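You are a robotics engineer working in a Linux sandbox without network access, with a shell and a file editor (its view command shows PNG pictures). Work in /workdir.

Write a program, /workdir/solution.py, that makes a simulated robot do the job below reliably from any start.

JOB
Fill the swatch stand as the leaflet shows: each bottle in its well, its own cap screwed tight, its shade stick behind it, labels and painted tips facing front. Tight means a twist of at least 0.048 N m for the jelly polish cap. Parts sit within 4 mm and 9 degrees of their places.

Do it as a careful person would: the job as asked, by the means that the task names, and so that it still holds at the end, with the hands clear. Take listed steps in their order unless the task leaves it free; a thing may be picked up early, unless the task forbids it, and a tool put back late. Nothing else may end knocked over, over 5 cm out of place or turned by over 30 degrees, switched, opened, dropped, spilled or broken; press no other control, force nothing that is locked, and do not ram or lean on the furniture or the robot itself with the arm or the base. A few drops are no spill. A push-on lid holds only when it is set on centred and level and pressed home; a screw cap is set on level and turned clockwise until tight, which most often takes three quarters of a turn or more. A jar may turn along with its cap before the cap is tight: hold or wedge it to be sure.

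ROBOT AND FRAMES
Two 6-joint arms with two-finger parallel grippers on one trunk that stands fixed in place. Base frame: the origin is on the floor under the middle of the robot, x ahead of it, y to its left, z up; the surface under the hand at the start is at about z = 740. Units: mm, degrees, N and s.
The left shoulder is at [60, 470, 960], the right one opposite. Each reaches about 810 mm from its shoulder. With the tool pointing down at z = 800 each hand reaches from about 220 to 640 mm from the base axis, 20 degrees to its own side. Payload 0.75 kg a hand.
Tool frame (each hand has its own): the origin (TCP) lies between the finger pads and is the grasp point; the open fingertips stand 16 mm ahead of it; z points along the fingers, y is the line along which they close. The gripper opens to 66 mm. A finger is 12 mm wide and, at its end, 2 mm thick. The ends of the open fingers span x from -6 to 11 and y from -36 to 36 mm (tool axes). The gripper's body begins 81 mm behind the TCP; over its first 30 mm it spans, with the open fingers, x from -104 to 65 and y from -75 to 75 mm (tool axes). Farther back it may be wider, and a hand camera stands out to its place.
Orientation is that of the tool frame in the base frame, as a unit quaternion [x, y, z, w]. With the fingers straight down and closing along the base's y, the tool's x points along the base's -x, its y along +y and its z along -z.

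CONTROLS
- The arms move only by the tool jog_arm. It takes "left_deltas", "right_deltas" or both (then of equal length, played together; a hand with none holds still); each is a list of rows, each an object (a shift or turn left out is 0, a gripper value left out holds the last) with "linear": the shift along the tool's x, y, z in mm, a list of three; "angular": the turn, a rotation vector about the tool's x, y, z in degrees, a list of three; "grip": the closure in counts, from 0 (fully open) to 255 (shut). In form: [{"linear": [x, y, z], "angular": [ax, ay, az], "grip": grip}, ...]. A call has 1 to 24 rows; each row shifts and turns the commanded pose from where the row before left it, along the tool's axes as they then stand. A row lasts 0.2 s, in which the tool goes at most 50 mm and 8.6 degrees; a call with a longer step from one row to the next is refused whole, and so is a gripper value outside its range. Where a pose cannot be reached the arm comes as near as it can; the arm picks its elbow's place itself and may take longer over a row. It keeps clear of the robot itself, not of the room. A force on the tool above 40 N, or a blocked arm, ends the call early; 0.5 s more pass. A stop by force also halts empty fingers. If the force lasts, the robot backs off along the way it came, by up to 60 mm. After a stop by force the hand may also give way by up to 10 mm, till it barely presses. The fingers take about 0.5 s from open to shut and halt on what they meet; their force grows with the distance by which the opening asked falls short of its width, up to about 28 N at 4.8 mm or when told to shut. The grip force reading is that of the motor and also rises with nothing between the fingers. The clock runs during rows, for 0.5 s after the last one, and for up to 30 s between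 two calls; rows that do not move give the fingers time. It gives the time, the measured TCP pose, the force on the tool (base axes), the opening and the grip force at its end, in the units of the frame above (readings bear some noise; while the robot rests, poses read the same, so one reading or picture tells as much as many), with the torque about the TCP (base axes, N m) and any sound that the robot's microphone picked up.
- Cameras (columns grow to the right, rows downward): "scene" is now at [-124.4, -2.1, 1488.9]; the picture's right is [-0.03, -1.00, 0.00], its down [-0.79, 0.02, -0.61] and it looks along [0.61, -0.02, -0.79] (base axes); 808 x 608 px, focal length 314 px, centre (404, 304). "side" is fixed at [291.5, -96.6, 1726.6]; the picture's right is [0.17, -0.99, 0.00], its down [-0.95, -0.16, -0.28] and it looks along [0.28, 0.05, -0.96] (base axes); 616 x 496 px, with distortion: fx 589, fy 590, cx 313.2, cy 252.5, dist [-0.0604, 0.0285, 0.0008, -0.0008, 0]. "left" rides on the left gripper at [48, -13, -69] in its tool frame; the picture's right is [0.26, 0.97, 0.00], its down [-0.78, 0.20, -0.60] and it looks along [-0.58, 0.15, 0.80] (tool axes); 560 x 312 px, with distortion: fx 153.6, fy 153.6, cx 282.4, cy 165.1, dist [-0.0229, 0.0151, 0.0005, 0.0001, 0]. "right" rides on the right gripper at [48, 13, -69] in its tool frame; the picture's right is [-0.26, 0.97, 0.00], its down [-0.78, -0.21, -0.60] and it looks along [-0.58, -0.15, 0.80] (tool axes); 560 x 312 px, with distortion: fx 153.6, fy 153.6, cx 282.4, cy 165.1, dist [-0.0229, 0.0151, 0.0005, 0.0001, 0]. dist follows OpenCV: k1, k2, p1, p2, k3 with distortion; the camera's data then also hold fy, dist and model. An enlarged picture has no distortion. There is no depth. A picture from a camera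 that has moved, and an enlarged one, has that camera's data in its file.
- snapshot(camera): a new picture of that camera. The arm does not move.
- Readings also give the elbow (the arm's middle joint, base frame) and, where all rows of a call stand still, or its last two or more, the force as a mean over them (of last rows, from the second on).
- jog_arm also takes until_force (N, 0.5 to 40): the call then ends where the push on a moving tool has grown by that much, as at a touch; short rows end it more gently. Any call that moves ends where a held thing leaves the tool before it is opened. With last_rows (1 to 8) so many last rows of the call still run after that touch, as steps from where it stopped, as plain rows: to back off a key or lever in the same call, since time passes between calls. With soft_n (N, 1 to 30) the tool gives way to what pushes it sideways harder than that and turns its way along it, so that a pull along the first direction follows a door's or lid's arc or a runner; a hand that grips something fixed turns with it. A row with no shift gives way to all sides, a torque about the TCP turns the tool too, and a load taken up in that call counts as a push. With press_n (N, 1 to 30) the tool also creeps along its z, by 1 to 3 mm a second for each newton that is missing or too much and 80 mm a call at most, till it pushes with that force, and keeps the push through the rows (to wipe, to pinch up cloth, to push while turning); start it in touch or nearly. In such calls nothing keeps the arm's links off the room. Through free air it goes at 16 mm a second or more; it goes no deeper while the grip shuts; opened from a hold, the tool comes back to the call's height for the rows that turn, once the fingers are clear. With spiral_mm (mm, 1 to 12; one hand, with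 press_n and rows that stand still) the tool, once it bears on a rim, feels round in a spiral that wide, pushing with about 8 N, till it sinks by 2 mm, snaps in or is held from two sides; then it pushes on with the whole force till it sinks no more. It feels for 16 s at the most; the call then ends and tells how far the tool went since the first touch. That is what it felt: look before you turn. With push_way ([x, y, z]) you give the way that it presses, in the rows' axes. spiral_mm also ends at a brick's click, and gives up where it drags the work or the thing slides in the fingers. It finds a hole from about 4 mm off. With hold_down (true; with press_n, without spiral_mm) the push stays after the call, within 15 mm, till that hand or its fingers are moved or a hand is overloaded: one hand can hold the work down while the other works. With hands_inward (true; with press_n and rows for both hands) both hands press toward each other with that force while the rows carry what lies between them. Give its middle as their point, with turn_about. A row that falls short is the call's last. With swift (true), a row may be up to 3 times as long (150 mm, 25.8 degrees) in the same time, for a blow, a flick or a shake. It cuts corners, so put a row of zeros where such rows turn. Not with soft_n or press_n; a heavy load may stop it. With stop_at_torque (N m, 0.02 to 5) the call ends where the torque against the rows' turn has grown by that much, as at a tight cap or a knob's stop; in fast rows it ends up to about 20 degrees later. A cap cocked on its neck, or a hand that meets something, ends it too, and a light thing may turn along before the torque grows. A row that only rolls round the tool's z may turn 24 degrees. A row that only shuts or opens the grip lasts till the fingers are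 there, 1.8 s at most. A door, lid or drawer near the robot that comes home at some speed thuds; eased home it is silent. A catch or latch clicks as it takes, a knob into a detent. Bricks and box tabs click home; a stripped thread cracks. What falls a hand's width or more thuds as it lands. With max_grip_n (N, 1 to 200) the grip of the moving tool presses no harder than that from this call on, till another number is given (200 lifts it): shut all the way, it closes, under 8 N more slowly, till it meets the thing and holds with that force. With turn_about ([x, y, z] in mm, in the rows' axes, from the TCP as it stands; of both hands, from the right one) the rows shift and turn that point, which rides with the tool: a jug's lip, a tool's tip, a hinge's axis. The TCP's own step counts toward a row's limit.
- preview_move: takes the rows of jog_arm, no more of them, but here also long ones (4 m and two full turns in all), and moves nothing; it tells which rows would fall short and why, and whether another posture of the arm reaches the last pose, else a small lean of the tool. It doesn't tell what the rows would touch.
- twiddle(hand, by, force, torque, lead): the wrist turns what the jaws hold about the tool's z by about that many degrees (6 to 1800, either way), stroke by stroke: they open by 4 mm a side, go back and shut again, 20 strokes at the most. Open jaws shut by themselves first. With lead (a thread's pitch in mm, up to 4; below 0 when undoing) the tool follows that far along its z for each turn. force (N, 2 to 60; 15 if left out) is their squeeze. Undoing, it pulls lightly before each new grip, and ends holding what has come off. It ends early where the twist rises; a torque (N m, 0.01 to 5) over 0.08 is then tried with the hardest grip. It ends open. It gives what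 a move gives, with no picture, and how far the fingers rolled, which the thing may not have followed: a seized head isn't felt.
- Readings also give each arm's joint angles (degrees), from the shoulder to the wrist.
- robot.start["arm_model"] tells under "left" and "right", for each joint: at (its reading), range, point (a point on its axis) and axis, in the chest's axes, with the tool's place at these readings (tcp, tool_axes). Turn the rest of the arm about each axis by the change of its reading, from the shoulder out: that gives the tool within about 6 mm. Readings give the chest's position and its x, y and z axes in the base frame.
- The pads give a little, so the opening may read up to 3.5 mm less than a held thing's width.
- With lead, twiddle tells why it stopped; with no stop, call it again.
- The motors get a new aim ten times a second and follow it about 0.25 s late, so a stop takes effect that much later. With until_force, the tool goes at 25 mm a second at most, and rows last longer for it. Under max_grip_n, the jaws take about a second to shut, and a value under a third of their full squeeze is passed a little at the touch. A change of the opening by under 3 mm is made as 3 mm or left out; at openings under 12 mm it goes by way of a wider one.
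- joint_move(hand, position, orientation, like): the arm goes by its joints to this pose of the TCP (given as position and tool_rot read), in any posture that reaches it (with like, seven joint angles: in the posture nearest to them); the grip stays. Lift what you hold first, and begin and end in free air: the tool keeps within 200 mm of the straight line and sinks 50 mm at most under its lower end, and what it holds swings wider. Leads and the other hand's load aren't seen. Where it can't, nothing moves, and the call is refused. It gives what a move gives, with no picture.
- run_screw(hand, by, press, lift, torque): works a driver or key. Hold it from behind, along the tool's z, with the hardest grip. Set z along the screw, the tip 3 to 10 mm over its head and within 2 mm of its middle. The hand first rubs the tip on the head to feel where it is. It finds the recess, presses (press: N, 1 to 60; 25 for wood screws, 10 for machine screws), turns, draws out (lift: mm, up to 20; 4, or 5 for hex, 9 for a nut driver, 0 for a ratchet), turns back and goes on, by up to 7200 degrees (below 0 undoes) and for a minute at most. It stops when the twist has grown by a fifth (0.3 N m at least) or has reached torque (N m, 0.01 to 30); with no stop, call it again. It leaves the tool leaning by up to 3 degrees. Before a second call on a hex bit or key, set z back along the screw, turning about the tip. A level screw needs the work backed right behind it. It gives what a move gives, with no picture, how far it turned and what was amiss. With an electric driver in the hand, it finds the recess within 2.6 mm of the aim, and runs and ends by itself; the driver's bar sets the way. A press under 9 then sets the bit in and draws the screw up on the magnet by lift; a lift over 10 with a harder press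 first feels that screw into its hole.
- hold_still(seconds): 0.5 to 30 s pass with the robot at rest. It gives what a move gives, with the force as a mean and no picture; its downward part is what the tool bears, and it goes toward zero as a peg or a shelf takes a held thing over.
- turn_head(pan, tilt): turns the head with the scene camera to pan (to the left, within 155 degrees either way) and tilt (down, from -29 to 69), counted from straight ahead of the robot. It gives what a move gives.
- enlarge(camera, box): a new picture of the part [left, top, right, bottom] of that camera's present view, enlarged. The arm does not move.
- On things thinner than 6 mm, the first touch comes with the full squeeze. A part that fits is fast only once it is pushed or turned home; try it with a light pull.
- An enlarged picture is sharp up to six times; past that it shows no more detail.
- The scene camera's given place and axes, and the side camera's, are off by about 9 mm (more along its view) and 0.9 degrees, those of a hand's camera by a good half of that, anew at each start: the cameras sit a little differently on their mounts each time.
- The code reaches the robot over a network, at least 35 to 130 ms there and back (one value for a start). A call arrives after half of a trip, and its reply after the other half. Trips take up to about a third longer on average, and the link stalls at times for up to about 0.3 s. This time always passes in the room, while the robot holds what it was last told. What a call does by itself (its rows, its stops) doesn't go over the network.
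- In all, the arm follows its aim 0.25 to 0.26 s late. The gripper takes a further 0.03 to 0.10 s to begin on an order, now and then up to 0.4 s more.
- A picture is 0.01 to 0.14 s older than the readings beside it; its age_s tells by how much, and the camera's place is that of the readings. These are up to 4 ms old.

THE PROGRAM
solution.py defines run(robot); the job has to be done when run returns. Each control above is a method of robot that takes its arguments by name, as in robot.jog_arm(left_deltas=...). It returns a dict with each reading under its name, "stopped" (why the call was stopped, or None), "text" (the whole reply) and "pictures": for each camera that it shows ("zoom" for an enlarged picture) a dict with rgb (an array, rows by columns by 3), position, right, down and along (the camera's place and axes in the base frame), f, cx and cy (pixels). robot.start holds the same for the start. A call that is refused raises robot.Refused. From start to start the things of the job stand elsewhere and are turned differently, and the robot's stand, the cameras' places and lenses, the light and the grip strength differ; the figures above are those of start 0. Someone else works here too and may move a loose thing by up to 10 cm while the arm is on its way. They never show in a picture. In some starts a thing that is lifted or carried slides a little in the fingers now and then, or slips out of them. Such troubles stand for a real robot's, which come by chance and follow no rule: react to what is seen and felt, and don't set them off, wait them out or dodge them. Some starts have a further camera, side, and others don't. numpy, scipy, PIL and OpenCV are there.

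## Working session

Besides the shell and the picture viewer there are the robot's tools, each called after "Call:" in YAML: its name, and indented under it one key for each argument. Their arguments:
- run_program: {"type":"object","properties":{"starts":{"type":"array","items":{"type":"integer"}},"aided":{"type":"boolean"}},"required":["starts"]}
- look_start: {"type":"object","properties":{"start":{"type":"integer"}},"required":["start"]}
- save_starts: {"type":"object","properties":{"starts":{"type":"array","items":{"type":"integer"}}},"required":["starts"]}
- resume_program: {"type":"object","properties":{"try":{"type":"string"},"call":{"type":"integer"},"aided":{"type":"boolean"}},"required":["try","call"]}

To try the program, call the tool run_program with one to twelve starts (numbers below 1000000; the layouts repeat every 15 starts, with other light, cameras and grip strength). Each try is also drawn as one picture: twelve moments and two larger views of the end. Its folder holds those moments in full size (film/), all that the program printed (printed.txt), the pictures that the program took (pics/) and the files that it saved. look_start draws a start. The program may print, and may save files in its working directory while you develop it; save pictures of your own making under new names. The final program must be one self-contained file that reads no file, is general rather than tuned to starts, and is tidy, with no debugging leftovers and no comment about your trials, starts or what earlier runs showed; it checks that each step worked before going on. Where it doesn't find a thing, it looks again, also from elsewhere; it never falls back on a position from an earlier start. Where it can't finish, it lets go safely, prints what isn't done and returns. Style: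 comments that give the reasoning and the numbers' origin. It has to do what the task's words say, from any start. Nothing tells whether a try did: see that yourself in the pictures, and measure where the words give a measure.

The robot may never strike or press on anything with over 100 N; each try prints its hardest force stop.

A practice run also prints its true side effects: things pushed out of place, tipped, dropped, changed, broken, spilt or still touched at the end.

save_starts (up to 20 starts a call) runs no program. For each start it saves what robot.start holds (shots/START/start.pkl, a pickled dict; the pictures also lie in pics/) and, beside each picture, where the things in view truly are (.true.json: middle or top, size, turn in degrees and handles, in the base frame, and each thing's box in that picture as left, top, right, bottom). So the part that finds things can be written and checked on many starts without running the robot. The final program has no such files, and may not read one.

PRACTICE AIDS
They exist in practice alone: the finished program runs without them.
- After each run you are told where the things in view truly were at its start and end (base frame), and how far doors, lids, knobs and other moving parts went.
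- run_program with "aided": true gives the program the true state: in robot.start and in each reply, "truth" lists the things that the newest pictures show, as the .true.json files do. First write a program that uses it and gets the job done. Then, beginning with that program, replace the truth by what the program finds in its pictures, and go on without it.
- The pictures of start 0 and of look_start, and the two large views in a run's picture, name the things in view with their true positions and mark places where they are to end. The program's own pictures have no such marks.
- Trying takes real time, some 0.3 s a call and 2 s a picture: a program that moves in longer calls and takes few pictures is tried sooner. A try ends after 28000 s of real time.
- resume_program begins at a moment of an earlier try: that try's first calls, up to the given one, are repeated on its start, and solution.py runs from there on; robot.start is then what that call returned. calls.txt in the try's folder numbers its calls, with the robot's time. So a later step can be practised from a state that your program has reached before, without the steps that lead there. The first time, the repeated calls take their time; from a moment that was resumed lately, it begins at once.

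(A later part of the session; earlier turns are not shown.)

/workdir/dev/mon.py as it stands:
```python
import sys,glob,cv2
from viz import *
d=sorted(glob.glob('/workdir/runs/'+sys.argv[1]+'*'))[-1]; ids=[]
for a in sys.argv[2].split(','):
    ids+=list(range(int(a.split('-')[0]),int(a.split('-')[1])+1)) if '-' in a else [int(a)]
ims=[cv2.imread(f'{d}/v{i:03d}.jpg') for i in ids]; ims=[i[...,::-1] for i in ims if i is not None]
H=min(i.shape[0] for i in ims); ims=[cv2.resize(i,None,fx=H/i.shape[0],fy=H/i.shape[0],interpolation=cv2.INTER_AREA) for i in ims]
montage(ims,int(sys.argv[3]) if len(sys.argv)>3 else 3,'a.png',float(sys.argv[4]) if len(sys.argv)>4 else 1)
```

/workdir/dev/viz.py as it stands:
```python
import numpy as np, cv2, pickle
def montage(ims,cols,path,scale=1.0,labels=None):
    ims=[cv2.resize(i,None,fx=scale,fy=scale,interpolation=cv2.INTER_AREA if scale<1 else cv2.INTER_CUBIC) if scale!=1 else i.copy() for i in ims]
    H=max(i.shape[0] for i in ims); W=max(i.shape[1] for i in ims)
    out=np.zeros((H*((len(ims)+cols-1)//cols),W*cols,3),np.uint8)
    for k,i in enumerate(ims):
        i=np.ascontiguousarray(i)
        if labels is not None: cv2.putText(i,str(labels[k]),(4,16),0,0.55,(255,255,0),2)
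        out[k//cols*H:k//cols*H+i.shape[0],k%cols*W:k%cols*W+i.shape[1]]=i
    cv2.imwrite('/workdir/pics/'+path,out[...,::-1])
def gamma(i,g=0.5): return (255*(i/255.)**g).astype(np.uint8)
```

```bash
cd /workdir; cat src/f_plan.py src/g_work.py
```

```text
# --------------------------------------------------------------------------------------
# Planning: which arm takes a part, how, and where it is handed on
# --------------------------------------------------------------------------------------
SLACK = 13          # how much wider than a part the fingers open
LEG = 4             # the cost of one more carry
LAST_RESORT = 100   # the cost of letting a part topple
HAND_CORNERS = np.vstack([apply(frame, solid.corners) for solid, frame in hand_shapes(HERE, 30)])


def penalty(value, good, least):
    """A cost that grows as a value falls from good to least. Up to 3 below that it is a last resort."""
    lack = np.maximum(least - value, 0)
    return np.where(lack > 3, np.inf, 3 * (np.maximum(good - value, 0) / (good - least)) ** 2 + 4 * lack)


def strain(arm, tools):
    """The cost of tool poses for an arm. The straighter its elbow, the less evenly it moves."""
    return penalty(arm.reserve(tools), 16, 0) + penalty(arm.joints_for(tools)[..., 2], 70, 17) * 1.5


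def next_step(world, part):
    """The first step of the cheapest way to bring a part to its goal: the arm, the part's pose,
    the grasp, and whether that pose is the goal.

    Neither arm reaches all wells, and a turned part can't go in as it is taken, so a way may lead
    over stages. A step costs the more the nearer the arm comes to its joints' limits and the hand
    to other things; the latter is slow to work out, so that is done only along the way that
    looks best.
    """
    arms, mat = world.arms, world.kit.mat.pose
    holder = next((arm for arm in arms if arm.load is part), None)
    middle = arms[0].base.pose[1, 3]
    places = [(part.goal @ leeway, cost) for leeway, cost in part.leeways]
    places += [(mat @ place, LAST_RESORT) for place in part.topples(middle)]
    goals, ends = len(part.leeways), len(places)
    places += [(mat @ place, cost) for place, cost in part.stages(middle)]
    grasps = list(part.grasps)
    if holder:
        grasps.append(Grasp(inverse(part.place), holder.hand.opening, np.inf, part.final_grip))
    else:
        places.append((part.pose, np.inf))
    frames = np.array([place for place, _ in places])[:, None] @ np.array(part.spins)
    tools = frames[:, :, None] @ np.array([grasp.tool for grasp in grasps])
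    place_costs = np.array([cost for _, cost in places])
    grasp_costs = np.array([grasp.cost + 1.5 * sum(grasp is failed for failed in part.failed_grasps) for grasp in grasps])
    costs = np.array([strain(arm, tools) for arm in arms])          # arm, place, spin, grasp
    costs[:, (tools[..., 2, :3] @ HAND_CORNERS.T).min(-1) + tools[..., 2, 3] < TABLE_Z - 3] = np.inf
    costs[:, :goals, :, [not grasp.final for grasp in grasps]] = np.inf
    costs[:, goals:ends, :, [grasp.tool[0, 2] > 0 for grasp in grasps]] = np.inf    # taken from the front, it need not topple
    others, checked = world.obstacles(part) + world.fences(), {}

    def crowding(place, spin, grasp):
        room = gap(hand_shapes(tools[place, spin, grasp], grasps[grasp].width + SLACK), others)
        if place >= goals and place_costs[place] < np.inf:       # a stage has to be free of all but table and mat
            room = min(room, gap([(solid, frames[place, spin]) for solid in part.solids], others[2:]) - 3)
        return penalty(room, 10, 0)

    while True:
        least, values = costs.min(2), np.where(np.arange(len(places)) < ends, 0, np.inf)
        for _ in range(3):
            setting = least + (values + place_costs)[:, None]
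            taking = least + (setting.min(1) + grasp_costs + LEG)[:, None]
            values[ends:] = taking.min((0, 2))[ends:]
        steps, place = [], len(places) - 1
        while place >= ends and len(steps) < 8:
            if holder and not steps:
                arm, grasp = arms.index(holder), len(grasps) - 1
            else:
                arm, grasp = np.unravel_index(taking[:, place].argmin(), taking[:, place].shape)
                steps.append((arm, place, grasp))
            place = setting[arm, :, grasp].argmin()
            steps.append((arm, place, grasp))
            if setting[arm, place, grasp] == np.inf or least[steps[0]] == np.inf:
                raise Trouble(f'there is no way to bring {part.name} to its place')
        steps = [(arm, (place, costs[arm, place, :, grasp].argmin(), grasp)) for arm, place, grasp in steps]
        fresh = {step for _, step in steps} - checked.keys()
        if not fresh:
            arm, (place, spin, grasp) = steps[0]
            return arms[arm], frames[place, spin], grasps[grasp], place < goals
        for step in fresh:
            checked[step] = crowding(*step)
            costs[(slice(None), *step)] += checked[step]


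# --------------------------------------------------------------------------------------
# The work
# --------------------------------------------------------------------------------------
CARRYING_GRIP = 24
# The pads slip on a cap at about 0.0075 N m for each newton of grip, so this grip tightens it to
# some twice what is asked, and to no more. The torque's reading is about as noisy as the 0.048 N m
# asked, so it has to show half as much again, and counts only once the whole thread is turned.
TURNING_GRIP, TIGHT, THREAD = 16, 0.072, 600
# Where to aim, in tolerances, when a part misses its hole.
SEEKING = np.array([(0, 0), (0, 0), (-2, 0), (2, 0), (0, 0), (0, 1.5), (0, -1.5), (-4, 0), (4, 0)])


def way_out(tool):
    """The direction in which a hand comes and goes: back and up."""
    return unit(1.5 * Z - tool[:3, 2])


def backed(tool, distance):
    return shift(distance * way_out(tool)) @ tool


class Job:
    def __init__(self, robot):
        self.robot, self.world = robot, World(robot)
        self.arms, self.kit, self.finished = self.world.arms, self.world.kit, set()

    # ---- getting about
    def room(self, arm, tool):
        """The gap between a hand with its load and all else."""
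        movers = hand_shapes(tool, arm.hand.opening)
        if arm.load:
            movers += [(solid, tool @ arm.load.place) for solid in arm.load.solids]
        return gap(movers, self.world.obstacles() + self.world.fences())

    def travel(self, arm, end):
        """Swing to a tool pose, rising on the way as far as is needed to clear everything."""
        def raised(joints, height):
            tool = arm.tool_at(joints)
            tool = above(tool, max(height - tool[2, 3], 0))
            back = unit((apply(arm.base.pose, shoulder_of(arm.side)) - tool[:3, 3]) * (1, 1, 0))
            pulled = [arm.joints_for(shift(pull * back) @ tool) for pull in range(0, 130, 10)]
            return next((j for j in pulled if j[2] > min(joints[2], 35) - 1), pulled[-1]).clip(LOWEST, HIGHEST)

        def shortfall(stops):
            """How far the way falls short of a gap that widens to 18 mm away from its ends."""
            tools = [arm.tool_at(a + share * (b - a)) for a, b in zip([arm.joints] + stops, stops)
                     for share in np.linspace(0, 1, 2 + int(abs(b - a).max() / 3))]
            ends = [(tool[:3, 3], self.room(arm, tool)) for tool in (tools[0], tools[-1])]
            return max(min(18, *(room + 0.2 * np.linalg.norm(tool[:3, 3] - point) for point, room in ends))
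                       - self.room(arm, tool) for tool in tools)

        end, best = arm.joints_for(end).clip(LOWEST, HIGHEST), (np.inf, None)
        for height in (None, 80, 110, 140, 180, 220):
            stops = [end]
            if height:
                stops = [raised(joints, height) for joints in (arm.joints, end)
                         if arm.tool_at(joints)[2, 3] < height] + stops
            best = min(best, (shortfall(stops), stops), key=lambda way: way[0])
            if best[0] < 1.5:
                break
        arm.swing(*best[1])

    def park(self, but=None):
        """Take the arms aside, out of each other's way and of the head's view."""
        for arm in self.arms:
            if arm is not but and abs(arm.joints - arm.parked).max() > 8:
                self.travel(arm, arm.tool_at(arm.parked))
                arm.wake()
                arm.hand.loosen(spread(2, 5))       # so far from the working postures it misreads otherwise

    def look_round(self):
        self.park()
        self.world.survey()

    def begin(self):
        """Find everything, and learn from a few postures over the kit how the arms misread."""
        for arm in self.arms:
            arm.wake()
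        for pan, tilt in ((0, 48), (8, 54), (-8, 42), (25, 48), (-25, 48)):
            self.robot.turn_head(pan=pan, tilt=tilt)
            if self.world.find_kit():
                break
        else:
            raise Trouble('the kit is not in sight')
        self.world.survey()
        for arm in self.arms:
            for y in (250, 150, 330):
                self.travel(arm, arm.base.pose @ hand_pose((310, arm.side * y, 875), 0, -15))
                if self.world.calibrate_camera(arm):
                    break
            for x, y, z, yaw, tilt in ((-70, 110, 140, 0, 10), (-40, 70, 110, 0, 35),
                                       (-60, 130, 100, -35, 25), (-40, 220, 110, 10, 20)):
                self.travel(arm, hand_pose((x, arm.side * y, z), arm.side * yaw, tilt))
                self.world.hand_view(arm)
            self.park()

    # ---- taking and putting
    def take(self, part):
        """Take a part and lift it clear; or return at once if a closer look changes the plan."""
        arm, frame, grasp, _ = next_step(self.world, part)
        planned, tool, part.last_grasp = part.pose, inverse(part.pose) @ frame @ grasp.tool, grasp
        self.park(but=arm)
        arm.open_to(grasp.width + SLACK)
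        self.travel(arm, backed(part.pose @ tool, 48))
        self.world.watch(part, arm, True)
        if np.linalg.norm(twist_between(planned, part.pose, part.middle) * (0.6, 0.6, 0.6, 1, 1, 1)) > 12:
            return
        arm.run_up(backed(part.pose @ tool, 20), PINCH, 22 * way_out(arm.tool))
        self.world.watch(part, arm)
        for _ in range(3):
            arm.run_up(part.pose @ tool, PINCH, 16 * way_out(arm.tool))
            self.world.choose(self.world.track(part, self.world.hand_view(arm, part)))     # the fingers may shade it
            if np.linalg.norm(twist_between(arm.tool, part.pose @ tool, PINCH)[3:] * (1, 1, 0.6)) < 1.5:
                break
        if gap(hand_shapes(part.pose @ tool, arm.hand.opening), part.bearer.shapes) < 0.5:
            arm.sink(apply(arm.tool, PINCH), 4)     # to be sure that the fingers touch the ground
        arm.shut(CARRYING_GRIP)
        if not grasp.width - 4 < arm.hand.opening < grasp.width + 2.5:
            raise Trouble(f'the fingers shut to {arm.hand.opening:.0f} mm on {part.name}, not to {grasp.width:.0f}')
        self.disturb(part.bearer)
        part.move_to(arm.hand, part.pose)
        part.loosen(spread(*TAKEN, arm.tool[:3, :3]), apply(arm.tool, PINCH))
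        part.final_grip, part.turned = grasp.final, 0
        self.finished.discard(part)
        arm.line(above(arm.tool, part.lift), 4)
        self.world.watch_load(arm)

    def disturb(self, block):
        """A block that has been pushed on may have slid."""
        if block in self.kit.loose[1:]:
            block.loosen(sliding(0.25, 0.8))

    def release(self, arm, frame):
        arm.load.lay(frame)
        arm.open_to(arm.hand.opening + SLACK)

    def lower(self, arm, frame, stride=3.0):
        """Bring the load to a pose. Where it meets something, each mm too far presses with 0.7 N."""
        arm.line(frame @ inverse(arm.load.place), stride)

    def hover(self, arm, frame, point, tolerance, tries):
        """Bring the load to a pose in free air, with most care for one point of it."""
        place = arm.load.place
        arm.settle(frame @ inverse(place), apply(place, point), 14 * Z, tolerance, tries)

    def enter(self, arm, spin, point, mouth, stout):
        """Lead a point of the load into the mouth of its goal: line it up just over that, and sink."""
        def height():
            return apply(part.pose, point)[2] - mouth

        def over(aside, lift):
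            goal = part.goal @ spin
            arc = arm.own_rates(apply(goal, point))[3:, 1]      # the way that it will sink
            return shift(np.r_[aside, mouth - apply(goal, point)[2]] + lift * arc / arc[2]) @ goal

        part = arm.load
        self.hover(arm, over((0, 0), 5), point, 99, 1)
        self.world.watch_load(arm, True)
        for aside in SEEKING * part.tolerance:
            self.hover(arm, over(aside, 2.5), point, np.r_[part.tolerance, 4], 4)
            for depth, rock in ((4, 0), (6, 1.4 * stout), (6, 1.4)):
                if height() > -3.2 and (stout or depth == 4 or abs(height()) > 0.7):
                    arm.sink(apply(part.pose, point), height() + depth, rock)
            self.disturb(self.kit.stand)
            self.world.watch_load(arm, True)
            if height() < -2.8:
                return
            arm.sink(apply(part.pose, point), -7)
        raise Trouble(f'{part.name} does not go in')

    def insert(self, arm, spin):
        """Lead the load into its goal, mouth by mouth, and press it down."""
        part = arm.load
        for entry in part.entries:
            self.enter(arm, spin, *entry)
        for height in (-1, -4):
            if part.pose[2, 3] > part.goal[2, 3] + 2.5:
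                self.lower(arm, above(part.goal @ spin, height), 2.5)
        if part.pose[2, 3] > part.goal[2, 3] + 6:
            raise Trouble(f'{part.name} does not go all the way down')

    def put(self, part):
        """Carry a held part to its goal or to a stage, let go, and see that it stays there."""
        arm, target, _, final = next_step(self.world, part)
        spin = inverse(part.goal) @ target
        self.travel(arm, above(target, part.lift + 8 if final else 20) @ inverse(part.place))
        view = self.world.watch_load(arm, True)
        if final:
            if view.shares.get(self.kit.stand) == 0:
                raise Trouble('the stand is not where it was thought to be')
            if isinstance(part, Cap):
                self.world.choose(self.world.track(part.bottle, view))
            self.insert(arm, spin)
            self.release(arm, part.goal)
            part.loosen(spread(0, (0, 0, 2)))
        else:
            for height, tries in ((7, 1), (3, 3)):
                self.hover(arm, above(target, height), part.middle, (2, 2, 3), tries)
                self.world.watch_load(arm, True)
            arm.sink(apply(part.pose, part.middle), (part.pose - target)[2, 3] + 2)
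            self.release(arm, part.pose)
        arm.line(backed(arm.tool, 22))
        self.world.watch(part, arm)
        arm.line(backed(arm.tool, 26), 10)
        if part.is_at(part.goal) and part.pose[2, 3] < part.goal[2, 3] + 3 and not isinstance(part, Cap):
            self.finished.add(part)

    def set_down(self, arm):
        """Leave a load that can't be brought to its place on the bare table."""
        part, spot = arm.load, apply(arm.base.pose, (350, arm.side * 150, 0))
        place = part.resting(part.pose[:3, :3], part.middle, spot, TABLE_Z)
        self.travel(arm, above(place, 25) @ inverse(part.place))
        self.lower(arm, place)
        self.release(arm, place)
        arm.line(backed(arm.tool, 45))

    def empty_hands(self):
        for arm in self.arms:
            if arm.load:
                self.attempt(self.set_down, arm)

    # ---- screwing
    def plan_strokes(self, cap):
        """The arm, the grasp and the first and last yaw of the best stroke of up to 120 degrees. A
        long one saves time, but one that strains the arm would drag the stand about."""
        others, best = self.world.obstacles(cap, cap.bottle) + self.world.fences(), (-np.inf,)
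        yaws = np.arange(150, -151, -10)
        for arm, tilt in product(self.arms, (20, 28, 36, 44, 52)):
            grasp = grasp_of(21, 0, tilt)
            tools = [pose(turn(yaw * Z), cap.goal[:3, 3]) @ grasp for yaw in yaws]
            costs = [cost if cost < 5 and gap(hand_shapes(tool, 16.4 + SLACK), others, 8) > 5 else np.inf
                     for tool, cost in zip(tools, strain(arm, np.array(tools)))]
            for first, steps in product(range(len(yaws) - 4), range(4, 13)):
                run = costs[first:first + steps + 1]
                merit = 10 * len(run) - tilt / 2 - 30 * max(run) - abs(yaws[first] - 5 * len(run)) / 20
                if merit > best[0]:
                    best = merit, arm, grasp, yaws[first], yaws[first + len(run) - 1]
        if len(best) == 1:
            raise Trouble(f'there is no room to turn {cap.name}')
        return best[1:]

    def twist(self, arm):
        """The torque with which a hand turns clockwise about the vertical. It is read about the
        tool's own axis, since only that joint has little friction."""
        torques = []
        for _ in range(3):
            arm.read(self.robot.hold_still(seconds=0.5))
            torques.append(arm.torque)
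        return np.mean(torques, 0) @ arm.reading[:3, 2] / arm.reading[2, 2]

    def tighten(self, cap):
        """Turn a cap stroke by stroke till the fingers slip on it twice with enough torque.
        The well holds the bottle."""
        def tool(yaw, offset=0):
            return pose(turn(yaw * Z), cap.goal[:3, 3] + offset) @ grasp

        def stroke(start, end, offsets):
            arm.follow([arm.joints_for(tool(start + share * (end - start), offsets(share)))
                        for share in eased(3 + int(abs(end - start) / 9))])

        def grip(yaw, force):
            arm.settle(tool(yaw), PINCH, 16 * Z, (1.2, 1.2, 2.5))
            arm.shut(force)
            if not 13 < arm.hand.opening < 18:
                raise Trouble(f'the fingers missed {cap.name}')

        def let_go():
            arm.open_to(16.4 + SLACK)
            self.disturb(self.kit.stand)
            cap.lay(cap.goal)
            bottle.lay(bottle.goal)
            bottle.loosen(sliding(8, 0))

        def bottle_yaw():
            """Look, with the fingers open round the cap or over it."""
            self.world.choose(self.world.track(bottle, self.world.watch(cap, arm)))
            return yaw_of(inverse(bottle.goal) @ bottle.pose)

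        bottle = cap.bottle
        arm, grasp, first, last = self.plan_strokes(cap)
        self.park(but=arm)
        arm.open_to(16.4 + SLACK)
        self.travel(arm, tool(first, 30 * Z))
        firm = 0
        for _ in range(2 * THREAD // (first - last) + 2):
            bottle_yaw()
            grip(first, TURNING_GRIP if cap.turned < THREAD + 400 else 28)
            # Aiming lower follows the thread. Aiming at where the stand first stood keeps it there.
            push = np.r_[(WELLS[cap.shade] - bottle.goal[:3, 3])[:2].clip(-2, 2), -1.5]
            stroke(first, last, lambda share: share * push)
            cap.turned += first - last
            firm = firm + 1 if cap.turned >= THREAD and self.twist(arm) > TIGHT else 0
            if firm == 2:
                break
            let_go()
            stroke(last, first, lambda share: 16 * min(5 * share, 1) * Z)
        else:
            raise Trouble(f'{cap.name} does not get tight')
        # The bottle has been turned to the end of its play in the well: turn it back to the middle.
        yaw, askew = last, -8
        for tries_left in (3, 2, 1, 0):
            stroke(yaw, yaw - askew, lambda share: 0)
            let_go()
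            yaw, askew = yaw - askew, bottle_yaw()
            if abs(askew) < 3.5 or not tries_left:
                break
            grip(yaw, TURNING_GRIP)
        arm.line(above(arm.tool, 30))
        if abs(askew) > 7:
            raise Trouble(f'{bottle.name} does not face front')
        self.finished.add(cap)

    # ---- the whole
    def done(self, part):
        return part.is_at(part.goal) and part in self.finished

    def hunt(self, part):
        """Look from above, with the hands' cameras, for a part that the head can't see."""
        for arm in self.arms:
            self.park(but=arm)
            for x, y in product((-30, -150), (330, 200, 70)):
                self.travel(arm, hand_pose((x, arm.base.pose[1, 3] + arm.side * y, 150), 0, 0))
                self.world.find([part], [self.world.hand_view(arm)])
                if part.bearer:
                    return
        raise Trouble(f'{part.name} is not in sight')

    def recover(self):
        """After a mishap: let go of nothing that is truly held, get clear, and look afresh."""
        for arm in self.arms:
            arm.jog([{}])
            if arm.load and arm.hand.opening < 5:
                arm.load.move_to(None)
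            if not arm.load:
                arm.open_to(min(arm.hand.opening + SLACK, 36))
            if arm.tool[2, 3] < 130:
                arm.line(above(arm.tool, 40), 4)
        self.look_round()

    def advance(self, part):
        """Do the next step that a part needs."""
        if not part.bearer:
            self.hunt(part)
        elif not part.at_rest:
            self.put(part)
        elif isinstance(part, Cap) and part.is_at(part.goal):
            self.tighten(part)
        else:
            self.take(part)

    def attempt(self, step, *arguments):
        """Do a step, and tell whether it worked; if not, recover from it."""
        for recovering in range(4):
            try:
                self.recover() if recovering else step(*arguments)
                return not recovering
            except Trouble as trouble:
                print(f'Trying again, since {trouble}.')
        raise Trouble('the arms do not get clear')

    def finish(self, part):
        """Bring a part to its place, and after a mishap try again from how things then are."""
        mishaps = 0
        for _ in range(24):
            if self.done(part) or mishaps > 4 or isinstance(part, Cap) and not self.done(part.bottle):
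                break
            if not self.attempt(self.advance, part):
                mishaps += 1
                part.failed_grasps.append(part.last_grasp)      # the grip may be to blame
                part.final_grip &= mishaps % 2 == 1
        self.empty_hands()

    def work(self):
        """Bottles, then caps, then sticks; what fails is tried again after the rest."""
        self.begin()
        for _ in range(3):
            for part in self.world.parts:
                self.finish(part)
            self.attempt(self.look_round)
            if all(map(self.done, self.world.parts)):
                break


def run(robot):
    job = Job(robot)
    for step in (job.work, job.empty_hands):
        try:
            step()
        except (Trouble, robot.Refused) as trouble:
            print(f'Stopped, since {trouble}.')
    left = [part.name for part in job.world.parts if not job.done(part)]
    print('Not done: ' + ', '.join(left) if left else 'The stand is filled and the caps are tight.')
```

```bash
cd /workdir; cat dev/s11.py; cat dev/mk.sh; cat dev/sum.sh; cat dev/t4.py; cat dev/t5.py; ls src dev | head -100; cat src/z_*.py 2>/dev/null | head -150
```

```text
from lib import *
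import re
cv2.setNumThreads(1)
# first across views after parking: how far off is the parked hand?
cases=[]
for f in sorted(sum((glob.glob(f'/workdir/runs/{r}_*/out.txt') for r in sys.argv[2:]),[])):
    run=f.split('/')[-2]
    for l in open(f):
        m=re.match(r'  held (\d+) (\d+) #\d+ \S+ \S+ (\S+) (\S+)',l)
        if m and (float(m.group(4))>12 or m.group(3)[1] in '012345'): cases.append((run,int(m.group(2)),m.group(3),float(m.group(4))))
for run,n,sh,tw in cases[int(sys.argv[1])::2]:
    w,v=load(run,n); arm=w.arms[v.camera.name=='right']; T=v.pose; s=w.belief.save()
    r=v.camera.rates(T[:3,3])-w.kit.mat.rates(T[:3,3]); sd=np.sqrt(np.diag(r@w.belief.doubt@r.T))[0]
    if sd<1: continue
    out=''
    for k in (0,1):
        w.belief.restore(s); arm.hand.loosen(spread(3,10)*k); w.locate(v)
        out+=' %s %s'%(''.join('%d'%min(9,v.shares[b]*10) if b in v.shares else '.' for b in w.kit.loose),str(twist_between(T,v.pose).round().astype(int)).replace('  ',' '))
    print(run[-6:],n,arm.name[0],sh,out,flush=True)
#!/bin/bash
# mk.sh [resume checkpoint]  -> dev build
cd /workdir; (echo "import os; os.environ['OMP_NUM_THREADS']=os.environ['OPENBLAS_NUM_THREADS']='1'"; cat src/[a-y]_*.py dev/devlib.py; echo "RESUME='$1'"; echo "cv2.setNumThreads(1)"; [ -n "$2" ] && cat dev/$2) > solution.py; python -c "compile(open('/workdir/solution.py').read(),'s','exec')"
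#!/bin/bash
# sum.sh RUN : short summary of each start of a run
cd /workdir/runs; for d in $1*; do echo; echo "== $d"; grep -E "^(TAKE|PUT|TIGHTEN|PRINT|END|SET|HUNT|ABORT|Traceback|  ENTERED|   !!)" $d/out.txt | awk '{ if ($1=="TAKE"||$1=="PUT"||$1=="TIGHTEN") { if (!q) printf " %s%s%s%s", substr($1,1,2), substr($2,1,1), substr($3,2,1), (FULL?$5:"") } else if ($1=="ENTERED") printf "(%s)",$2; else if ($1=="!!") { if (n++<3) print "\n" substr($0,1,130) } else print "\n" substr($0,1,130) }' FULL=$2; done
import sys,re,glob,numpy as np
for f in sorted(sum((glob.glob(f'/workdir/runs/{r}_*/out.txt') for r in sys.argv[1:]),[])):
    out=[]; cur=''; first=False
    for l in open(f):
        if l.startswith(('PUT','TAKE','TIGHTEN')): cur=''.join(w[:2] for w in l.split()[:3])
        if l.startswith('  shut'): first=True
        if l.startswith('PRINT Try') or '!!' in l: out.append(cur+' '+l.strip()[-70:] if '!!' not in l else cur+' '+l.strip()[:110])
        m=re.search(r' d \[([^\]]*)\]',l)
        if m and l.startswith(('  held','  see')):
            d=np.array(m.group(1).split(),float); n=re.search(r'#(\d+)',l).group(1)
            a,s=np.linalg.norm(d[:2]),np.linalg.norm(d[3:])
            if a>4 or s>6.5: out.append('%s %s%s#%s %.0fdeg %.0fmm'%(cur,l.split()[0],'1' if first else '',n,a,s))
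            first=False
    print(f.split('/')[-2],' | '.join(out)[:600])
import sys,re,glob,numpy as np
# per cap: last height estimates and last two twists
for f in sorted(sum((glob.glob(f'/workdir/runs/{r}_*/out.txt') for r in sys.argv[1:]),[])):
    out=[]; cur=None
    for l in open(f):
        if l.startswith(('PUT','TAKE','TIGHTEN','LOOK')):
            if cur is not None and cur[0]: out.append('%.1f[%s]'%(np.median(cur[0][-3:]),','.join('%.0f'%(1000*t) for t in cur[1][-2:])+('+%d'%(len(cur[1])-2) if len(cur[1])>2 else '')))
            cur=([],[]) if l.startswith('TIGHTEN') else None
        if cur is None: continue
        if l.startswith('  see'): cur[0].append(float(re.search(r' at \[([^\]]*)\]',l).group(1).split()[2]))
        if l.startswith('  twist'): cur[1].append(float(l.split()[1]))
    print(f.split('/')[-2][-6:],*out)
dev:
b1.py
cal0.py
cal1.pkl
cal1.py
cal1.txt
cal2.pkl
cal2.py
cal2.txt
cal3.pkl
cal3.py
cal4.py
cal5.pkl
cal5.py
cmp.py
ctl0.py
devlib.py
dims.py
dims2.py
e1.py
e10.py
e11.py
e12.py
e2.py
e3.py
e4.py
e5.py
e6.py
e7.py
e8.py
e9.py
ed.py
f1.txt
f2.txt
fake.py
fing.py
h1.py
h2.py
kin.py
l1.py
l2.py
l3.py
l4.py
l5.py
l6.py
lag.py
lag2.py
lib.py
made.pkl
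made100.pkl
made101.pkl
made102.pkl
made103.pkl
made104.pkl
made105.pkl
made106.pkl
made109.pkl
made110.pkl
made111.pkl
made112.pkl
made113.pkl
mk.sh
mkviews.py
mon.py
p1.py
p2.py
p3.py
p4.py
p5.py
p6.py
p7.py
prim.py
q1.py
q2.py
r1.py
r2.py
r3.py
s0.py
s1.py
s10.py
s11.py
s2.py
s3.py
s3b.py
s4.py
s5.py
s6.py
s7.py
s8.py
s9.py
steps.sh
sum.sh
t1.py
t2.py
t3.py
t4.py
t5.py
views.pkl
vis0.py
viz.py
```

```bash
cd /workdir; cat dev/devlib.py; cat dev/ed.py; cat dev/lib.py
```

```text
# ---------------- development aids ----------------
import pickle,time,traceback,functools,os
np.set_printoptions(precision=1,suppress=True,linewidth=200)
LOG=open('out.txt','w'); NPIC=[0]; T0=time.time(); R=[None]; FITS=[]; JOB=[None]
LIMIT=dict(troubles=8,real=7500)
NUDGES=[]
class Abort(BaseException): pass
def P(*a):
    if NUDGES: print('   nudge',*NUDGES,file=LOG); NUDGES.clear()
    print(*[('%.2f'%x if isinstance(x,(float,np.floating)) else x) for x in a],file=LOG,flush=True)
_print=print
def print(*a,**k):
    if 'file' in k: return _print(*a,**k)
    P('PRINT',*a)
    if str(a[0]).startswith('Trying'):
        LIMIT['troubles']-=1
        if LIMIT['troubles']<0: raise Abort
    else: _print(*a,**k)
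def draw(im,view,pts,col):
    for u in view.project(pts)[0]:
        if np.all(abs(u)<5000): cv2.circle(im,tuple(np.round(u*16).astype(int)),8,col,-1,cv2.LINE_AA,4)
def lean(T): return np.r_[T[:3,3],T[:2,2]/RAD,yaw_of(T)] if T[2,2]>.9 else np.r_[T[:3,3],T[:3,2]*100,T[2,0]*100]
def save(w,view,tag,parts=(),kit=True):
    im=(255*(view.image.clip(0,255)/255)**.7).astype(np.uint8)
    if kit:
        sc=w.screens(view)
        for b in w.kit.loose: draw(im,view,b.marks(view,sc)[::2,0],(255,255,0))
    for p in parts:
        if p.bearer: draw(im,view,p.marks(view,w.screens(view,p))[:,0],(255,0,0) if p.shade==5 else (0,255,0))
    if view.camera is not w.eye: im=np.ascontiguousarray(im[::-1,::-1])
    cv2.putText(im,f'{NPIC[0]} {tag}',(4,16),0,.5,(255,0,0),2)
    cv2.imwrite(f'v{NPIC[0]:03d}.jpg',im[...,::-1],[cv2.IMWRITE_JPEG_QUALITY,93])
    pickle.dump(dict(picture=view.picture,camera=view.camera.name,tag=tag,state=getattr(view,'before',None) or state(w),truth=R[0].truth),open(f'v{NPIC[0]:03d}.pkl','wb'))
    NPIC[0]+=1; return NPIC[0]-1
class Proxy:
    def __init__(s,robot,calls=0): s._r=robot; s.calls=calls; s.start=robot.start; s.Refused=robot.Refused; s.truth=None; s.clock=0; s.pics=0
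    def __getattr__(s,k):
        def f(**kw):
            if time.time()-T0>LIMIT['real'] or os.path.exists('/workdir/STOP'): raise Abort
            r=getattr(s._r,k)(**kw); s.calls+=1; s.pics+=k in('enlarge','snapshot')
            if r.get('truth') and k in('enlarge','snapshot'): s.truth=r['truth']
            if 'left_position' in r: s.last=r
            s.clock=r.get('clock',s.clock)
            snd=[l for l in r.get('text','').split('\n') if 'sound' in l or 'heard' in l or 'short' in l]
            if r.get('stopped') or snd: P('   !!',s.calls,k,r.get('stopped'),snd,r.get('left_joint angles'),r.get('right_joint angles'))
            return r
        return f
def things(t):
    if isinstance(t,dict): t=t.get('things',None) or [x for v in t.values() if isinstance(v,(list,dict)) for x in things(v)]
    return t or []
def true_thing(p):
    c=[t for t in things(R[0].truth) if p.name.split()[0] in t['name']]
    if not c or not p.bearer: return None,None
    m=apply(p.pose,{'b':20,'c':4.3,'s':50}[p.name[0]]*Z)+ORIGIN
    t=min(c,key=lambda t:np.linalg.norm(np.array(t['centre'])-m)); return t,np.array(t['centre'])-m
def truth_of(w,p):
    t,e=true_thing(p)
    return 'TRUE-est %s y%s t%s'%(e,t.get('yaw'),t.get('tilt')) if t else ''
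try: K=int(os.getcwd().split('start')[-1].split('_')[0])
except Exception: K=0
ORIGIN=np.array([583.5 if K%15 in(3,12,13,14) else 533.5,-98 if K%15==11 else -48,772])
def state(w):
    B=w.belief.bodies; idx=lambda b:None if b is None else -1 if b is w.belief else B.index(b)
    return dict(calls=R[0].calls,doubt=w.belief.doubt.copy(),bodies=[(idx(b.bearer),b.place) for b in B],
        extra=[{k:v for k,v in b.__dict__.items() if k in('joints','ways','surplus','aim','reading','opening','grey','final_grip','torque','mode')} for b in B],
        clutter=[c.corners for c in w.clutter],tight=[B.index(c) for c in JOB[0].finished] if JOB[0] else [])
def put_state(w,d):
    B=w.belief.bodies; w.clutter=[Solid(c,spacing=6) for c in d['clutter']]
    for b,x in zip(B,d['extra']): b.__dict__.update(x)
    w.belief.restore((d['doubt'],[(None if i is None else w.belief if i<0 else B[i],p) for i,p in d['bodies']]))
    if JOB[0]: JOB[0].finished={B[i] for i in d['tight']}
def wrap(cls,name):
    def deco(f):
        g=getattr(cls,name); setattr(cls,name,lambda *a,**k:f(g,*a,**k))
    return deco
@wrap(Job,'__init__')
def _(g,j,*a): g(j,*a); JOB[0]=j
@wrap(World,'fit')
def _(g,w,*a):
    r=g(w,*a); FITS.append('%.2f'%r); return r
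@wrap(World,'locate')
def _(g,w,v):
    v.before=state(w); return g(w,v)
def shares(w,v): return ''.join('%d'%min(9,v.shares[b]*10) if b in v.shares else '.' for b in w.kit.loose)
@wrap(World,'hand_view')
def _(g,w,arm,*a):
    T=arm.tool; v=g(w,arm,*a); w.lastviews=getattr(w,'lastviews',[])+[v]; v.twist=twist_between(T,arm.tool); FITS.clear()
    if a and not getattr(w,'inwatch',0): P('  glance',save(w,v,'glance',a),shares(w,v),'%.1f'%np.linalg.norm(v.twist[3:]))
    if not a: P('  cal',save(w,v,'cal'),shares(w,v),v.twist,'bias',arm.place,'base',lean(inverse(arm.base.pose)),'stand',lean(w.kit.stand.pose)[[0,1,5]])
    return v
def seen(g,w,p,tag,*a):
    T=p.pose; w.lastviews=[]; w.inwatch=1
    try: return g(w,*a)
    finally:
        w.inwatch=0
        P('  %s'%tag,*[save(w,v,tag+' '+p.name,[p]) for v in w.lastviews],'#%d'%R[0].calls,*['%s %.1f'%(shares(w,v),np.linalg.norm(v.twist[3:])) for v in w.lastviews],'/'.join(FITS),*(('d',twist_between(T,p.pose),'at',lean(p.pose),truth_of(w,p)) if p.bearer else ()))
@wrap(World,'watch')
def _(g,w,p,*a): return seen(g,w,p,'see',p,*a)
@wrap(World,'watch_load')
def _(g,w,arm,*a): return seen(g,w,arm.load,'held',arm,*a)
@wrap(World,'find')
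def _(g,w,parts,views):
    m=g(w,parts,views)
    if views[0].camera is not w.eye: return m
    P('FIND','#%d'%R[0].calls,[save(w,v,'scene',w.parts) for v in views if not hasattr(v,'saved') and not setattr(v,'saved',1)],' '.join('%s%s:%s'%(p.name[0],p.shade+1,'-' if not p.bearer else '%.0f'%(10*m[p]-.5)+('' if any(p.is_at(s) for s in p.seat_poses) else str(lean(p.pose).round().astype(int)))) for p in parts),'blocks',*[lean(b.pose)[[0,1,5]] for b in w.kit.loose]); return m
@wrap(World,'calibrate_camera')
def _(g,w,arm):
    T=arm.camera.place; r=g(w,arm); P('mount',arm.name,r,twist_between(T,arm.camera.place)); return r
_next=next_step
def next_step(w,p,*a):
    t=time.process_time(); r=_next(w,p,*a); arm,T,g,fin=r; tool=T@g[0]
    P(' plan',arm.name,'tilt %.0f'%(math.acos(-tool[2,2])/RAD),'res %.0f elbow %.0f'%(arm.reserve(tool),arm.joints_for(tool)[2]),lean(T).round(),'final' if fin else '','cpu %.1f'%(time.process_time()-t)); return r
def checkpoint(j):
    pickle.dump(dict(state(j.world),pics={c:{**x,'rgb':x['rgb'][:,:,:1]*0} for c,x in R[0].start['pictures'].items()},start={k:v for k,v in R[0].start.items() if k.startswith(('left','right'))}),open(f'ck{R[0].calls}.pkl','wb'))
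def step(name):
    @wrap(Job,name)
    def _(g,j,*a,**k):
        checkpoint(j)
        P(name.upper(),*[x.name for x in a if isinstance(x,Part)],k or '','#%d clock %.0f real %.0f cpu %.0f'%(R[0].calls,R[0].clock,time.time()-T0,time.process_time()),'stand',lean(j.kit.stand.pose)[[0,1,5]]); return g(j,*a,**k)
for n in('take','put','tighten','recover','look_round','hunt','set_down'): step(n)
@wrap(Job,'lower')
def _(g,j,arm,T,stride=3.):
    g(j,arm,T,stride); P('  lower',twist_between(T,arm.load.pose),'at',arm.load.pose[:3,3])
@wrap(Job,'enter')
def _(g,j,arm,spin,point,mouth,rock):
    j.entry=point,mouth; n=R[0].calls
    try: return g(j,arm,spin,point,mouth,rock)
    finally: P('  ENTERED' ,R[0].calls-n); j.entry=None
RUNS=[]
@wrap(Arm,'run_up')
def _(g,arm,tool,point,away):
    s0=arm.surplus; g(arm,tool,point,away); NUDGES.append('(%.1f %.1f %.0f)'%tuple(twist_between(tool,arm.tool,point)[3:]))
    RUNS.append((arm.side,arm.joints,arm.joints-arm.joints_for(tool),s0,arm.ways)); pickle.dump(RUNS,open('runs.pkl','wb'))
@wrap(Arm,'sink')
def _(g,arm,pt,depth,rock=0):
    g(arm,pt,depth,rock); p=arm.load
    if getattr(JOB[0],'entry',None):
        point,mouth=JOB[0].entry; o=apply(p.pose,point)-np.r_[apply(p.goal,point)[:2],mouth]
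        NUDGES.append('%s(%.1f %.1f %.1f)'%('w' if rock else 'v' if depth>0 else '^',*o))
@wrap(Job,'twist')
def _(g,j,arm):
    r=g(j,arm); P('  twist %.3f'%r,'#%d'%R[0].calls,arm.hand.opening,R[0].last[arm.name+'_grip_force'],apply(arm.tool,PINCH)); return r
@wrap(Job,'plan_strokes')
def _(g,j,cap):
    r=g(j,cap); P(' strokes',r[0].name,'tilt %.0f'%(math.acos(-r[1][2,2])/RAD),r[2],r[3]); return r
@wrap(Arm,'shut')
def _(g,arm,f):
    g(arm,f)
    if f!=TURNING_GRIP: P('  shut',arm.hand.opening,R[0].last[arm.name+'_grip_force'])
_run=run
def run(robot):
    R[0]=Proxy(robot)
    if RESUME:
        d=pickle.load(open('/workdir/runs/'+RESUME,'rb')); robot.start['pictures']=d['pics']; R[0].calls=d['calls']
        @wrap(Job,'begin')
        def _(g,j): put_state(j.world,d)
    try: _run(R[0])
    except Abort: P('ABORT'); _print('ABORT')
    except Exception: P(traceback.format_exc()); _print('CRASH')
    P('END #%d clock %.0f real %.0f cpu %.0f pics %d'%(R[0].calls,R[0].clock,time.time()-T0,time.process_time(),R[0].pics))
def sub(f,a,b):
    f='/workdir/'+('src/'+f+'.py' if '/' not in f else f)
    s=open(f).read(); assert s.count(a)==1,(f,a,s.count(a)); open(f,'w').write(s.replace(a,b))
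def between(f,a,b,new):
    f='/workdir/src/'+f+'.py'; s=open(f).read(); i=s.index(a); j=s.index(b,i) if b else len(s); open(f,'w').write(s[:i]+new+s[j:])
import glob,pickle,sys,time,os
for _f in sorted(glob.glob('/workdir/src/[a-y]_*.py')): exec(compile(open(_f).read(),_f,'exec'))
from viz import *
np.set_printoptions(precision=2,suppress=True,linewidth=200)
def draw(im,view,marks,col=(0,255,0),sc=1):
    for u in view.project(marks[:,0] if marks.ndim==3 else marks)[0]:
        if np.all(abs(u)<5000): cv2.circle(im,tuple(np.round(((u+.5)*sc-.5)*16).astype(int)),10,col,-1,cv2.LINE_AA,4)
    return im
def rgb(v,g=.7): return gamma(v.image,g)
def lean(T): return np.r_[T[:3,3],T[:2,2]/RAD,yaw_of(T)] if T[2,2]>.9 else np.r_[T[:3,3],T[:3,2]*100,T[2,0]*100]
def origin(k): return np.array([583.5 if k%15 in(3,12,13,14) else 533.5,-98 if k%15==11 else -48,772])
class Rb0:
    start=pickle.load(open('/workdir/shots/0/start.pkl','rb'))
def put_state(w,d):
    B=w.belief.bodies; w.clutter=[Solid(c,spacing=6) for c in d['clutter']]
    for b,x in zip(B,d['extra']): b.__dict__.update(x)
    w.belief.restore((d['doubt'],[(None if i is None else w.belief if i<0 else B[i],p) for i,p in d['bodies']]))
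def rundir(r): return sorted(glob.glob('/workdir/runs/'+r+'*'))[-1]
def load(r,n,w=None):
    d=pickle.load(open('%s/v%03d.pkl'%(rundir(r),n),'rb')); w=w or World(Rb0); put_state(w,d['state'])
    v=View(d['picture'],{'scene':w.eye,'left':w.arms[0].camera,'right':w.arms[1].camera}[d['camera']]); v.d=d; return w,v
def loadck(r,n):
    w=World(Rb0); put_state(w,pickle.load(open('%s/ck%d.pkl'%(rundir(r),n),'rb'))); return w
```

```bash
cd /workdir; grep -n "" runs/041_start300013/out.txt | grep -n -i -B14 -A8 "Trying again" | cut -c1-220 | head -80; ls runs/041_start300013 | head -20; ls runs/041_start300013/*.pkl | wc -l
```

```text
calls.txt
ck1024.pkl
ck103.pkl
ck1037.pkl
ck1053.pkl
ck1068.pkl
ck1089.pkl
ck1098.pkl
ck1116.pkl
ck1130.pkl
ck114.pkl
ck1147.pkl
ck1163.pkl
ck1179.pkl
ck1191.pkl
ck1209.pkl
ck1222.pkl
ck1238.pkl
ck1251.pkl
ck1271.pkl
462
```

```bash
cd /workdir; awk '/#2[0-9][0-9] clock/{p=1} /#3[0-9][0-9] clock/{p=0} p' runs/041_start300013/out.txt | cut -c1-250 | head -70
```

```text
TAKE bottle 05 Dusk  #216 clock 396 real 495 cpu 45 stand [ 0.3 -0.8 -0.1]
 plan left tilt 25 res 15 elbow 43 [   4.  195.  -24.    0.   -0. -143.]  cpu 0.1
  see 80 #221 89.6. 2.6 0.98 d [ 0.1 -0.   1.5  0.2  0.7 -0. ] at [   4.4  195.8  -24.    -0.    -0.1 -141.9] 
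   nudge (0.2 -1.6 2)
  see 81 #223 98.5. 0.2 0.98 d [ 0.1  0.   0.4 -0.1 -0.1 -0. ] at [   4.3  195.7  -24.    -0.    -0.1 -141.5] 
   nudge (-0.3 -0.2 1)
  glance 82 97.5. 0.7
  shut 21.40 24.40
  held 83 #228 99.5. 0.7 0.91 d [ 0.2 -0.7 -0.3  0.3 -0.4 -0.8] at [   6.8  194.6    6.3   -1.7   -0.  -140.2] 
PUT bottle 05 Dusk  #228 clock 422 real 519 cpu 46 stand [ 0.  -0.7 -0. ]
 plan left tilt 23 res 31 elbow 62 [-130.   49.  -32.    0.    0.   90.]  cpu 0.1
  held 84 85 #233 .9... 6.1 99... 7.3 0.98/0.69 d [ 0.4 -0.1 -1.1  0.3  4.5 -3.3] at [-128.1   51.4  -14.1    0.1    0.9   88.6] 
   nudge (1.0 -0.5 0)
  held 86 87 #236 ..... 0.0 98... 0.9 0.93/0.70 d [ 0.1 -0.1 -0.2  0.1  0.4 -0.1] at [-128.9   48.9  -25.    -0.2   -0.3   89.8] 
   nudge (-0.7 0.1 1)
  held 88 89 #239 ..... 0.0 98... 0.8 0.95/0.83 d [ 0.1 -0.1 -0.1  0.1  0.3 -0.2] at [-130.6   49.3  -27.9   -0.    -0.1   89.8] 
  see 90 #243 99... 1.0 0.58/0.63 d [-0.   0.2  8.9 -6.   8.8  0. ] at [-136.6   57.8  -32.     0.2    0.    98.8] 
TAKE bottle 05 Dusk  #244 clock 450 real 553 cpu 48 stand [-0.7 -0.7 -0.2]
 plan right tilt 36 res 30 elbow 62 [-137.   58.  -32.    0.    0.   99.]  cpu 0.1
  see 91 #250 98.6. 1.3 0.42/0.56/0.43/0.48/0.30/0.43/0.48/0.30/0.57/0.51/0.36/0.29/0.23/0.39/0.38/0.36 d [88.7 15.   1.3 -5.4 19.1  7.9] at [-142.    76.9  -24.1   18.4  -98.3    0.1  100. ] 
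TAKE bottle 05 Dusk  #250 clock 468 real 566 cpu 50 stand [-0.6 -0.9 -0.1]
 plan right tilt 38 res 30 elbow 65 [-142.   77.  -24.   18.  -98.    0.  100.]  cpu 0.1
  see 92 #253 69... 1.6 0.60/0.63/0.57/0.57/0.57/0.47/0.45/0.38/0.57/0.57/0.57/0.47/0.45/0.38/0.63/0.61/0.71/0.70/0.37/0.24/0.36/0.35/0.28/0.36/0.37/0.35 d [-176.2  -36.5   -0.1    5.6  -25.9    0.1] at [-136.5   51.   -24.   -22.1   97.5    0.  -100
TAKE bottle 05 Dusk  #253 clock 480 real 576 cpu 52 stand [-0.4 -1.  -0.2]
 plan left tilt 30 res 16 elbow 82 [-136.   51.  -24.  -22.   98.    0. -100.]  cpu 0.1
  see 93 #260 99... 2.3 0.77/0.77/0.52/0.53/0.57/0.49/0.46/0.49/0.52/0.53/0.57/0.49/0.46/0.49/0.55/0.55/0.77/0.75/0.75/0.56/0.57/0.76/0.34/0.48/0.36/0.46 d [ 0.   0.  -1.2 -0.1 -2.1  0. ] at [-136.5   48.9  -24.   -20.1   98.     0.  -100. ] 
   nudge (-0.2 0.5 2)
  see 94 #262 .8... 0.3 0.75/0.72 d [-0.   0.  -0.1 -0.1 -0.1 -0. ] at [-136.6   48.9  -24.   -19.9   98.     0.  -100. ] 
   nudge (0.1 0.8 1)
  glance 95 ..... 0.0
  shut 21.40 23.30
  held 96 #267 99... 0.5 0.67/0.70/0.80 d [ 1.2  0.7  0.2 -0.1 -0.2 -1. ] at [-137.1   48.1    1.8  -20.6   97.8    2.2 -100. ] 
PUT bottle 05 Dusk  #267 clock 516 real 606 cpu 54 stand [-0.2 -0.9 -0.2]
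 plan left tilt 59 res 25 elbow 69 [-130.   -8.  -32.    0.    0.  -15.]  cpu 0.1
  held 97 98 #271 96558 0.7 99... 9.0 0.58/0.51/0.77/0.49/0.77/0.51 d [ 2.   1.2  0.7  0.7  0.1 -0.9] at [-132.5   -9.3  -13.5    1.8   -2.1  -14.4] 
   nudge (-0.8 -0.3 1)
  held 99 100 #274 9574. 0.5 98... 1.1 0.80/0.47/0.78/0.67/0.78/0.67 d [ 0.2 -0.4  0.7  0.4  0.3  0.7] at [-130.5   -8.6  -23.2   -0.    -0.1  -14.6] 
   nudge (-0.6 -0.3 -0)
  held 101 102 #277 9854. 0.6 97... 0.7 0.77/0.53/0.77/0.52/0.77/0.51 d [-0.1  0.   0.3 -0.1  0.4 -0.2] at [-130.8   -8.4  -29.7    0.2    0.1  -14.7] 
  see 103 #281 9765. 0.5 0.70/0.66 d [ 0.1 -0.   1.5 -1.   0.4  0. ] at [-131.6   -7.9  -32.     0.    -0.1  -13. ] 
TAKE bottle 05 Dusk  #282 clock 542 real 640 cpu 58 stand [-0.5 -1.1 -0.2]
 plan right tilt 36 res 37 elbow 72 [-132.   -8.  -32.    0.   -0.  -13.]  cpu 0.1
  see 104 #289 9740. 1.4 1.00 d [ 0.  -0.1 -1.4 -0.5  0.3 -0. ] at [-132.2   -7.6  -32.    -0.1   -0.1  -14.4] 
   nudge (-0.5 0.3 -0)
  see 105 #291 975.. 0.5 0.84/0.87 d [ 0.  -0.  -0.3  0.   0.2 -0.1] at [-132.1   -7.3  -32.2   -0.1   -0.1  -14.6] 
   nudge (-0.0 0.6 1)
  glance 106 96... 0.2
  shut 21.40 24.10
  held 107 #296 975.. 0.5 0.56/0.71/0.65 d [ 0.7 -0.1  0.1  1.8  0.7 -0.6] at [-133.3   -8.8   -8.     0.4   -0.4  -15.3] 
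PUT bottle 05 Dusk  #296 clock 576 real 670 cpu 61 stand [-0.4 -0.8 -0.3]
 plan right tilt 36 res 27 elbow 67 [ -1. -70. -13.   0.   0.  -0.] final cpu 0.1
  held 108 109 #299 975.5 1.3 989.5 3.3 0.69/0.69/0.67/0.69/0.70/0.68 d [ 0.1 -0.4  0.3 -1.  -0.1 -0.6] at [ -2.7 -71.3  19.1   0.2  -0.2  -0.1] 
   nudge (-0.7 -0.7 -0)
  held 110 111 #302 985.5 0.4 989.0 0.7 0.80/0.71/0.77/0.72/0.78/0.71 d [ 0.1 -0.3  0.  -0.   0.3 -0.2] at [  0.1 -68.9   4.7  -0.2   0.1  -0.1] 
   nudge (-1.7 0.3 -0) (-0.2 0.4 -1) v(0.2 -0.9 -2.5) w(0.7 -0.6 -3.3)
  held 112 113 #308 987.8 0.4 978.0 0.5 0.59/0.59/0.59/0.57/0.61/0.63 d [ 0.1  0.   0.2  0.  -0.1 -0.1] at [  0.4 -70.1  -3.4   0.9   0.3   0.5] 
  ENTERED 9
  lower [-0.1  0.2  0.2  1.3  0.6  0.9] at [  1.4 -69.2 -13.1]
  see 114 #312 987.8 0.5 0.81 d [-0.   0.1 -0.8  0.   0.3  0.3] at [  0.1 -69.5 -12.7   0.1   0.   -1. ] 
```

```bash
cd /workdir/dev; python mon.py 041_start300013 84,85,86,87,88,89,90,91 2 1.2; ls -la pics/a.png ../pics/a.png 2>/dev/null
```

```text
-rw-r--r-- 1 agent agent 2050774 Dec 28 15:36 ../pics/a.png
```

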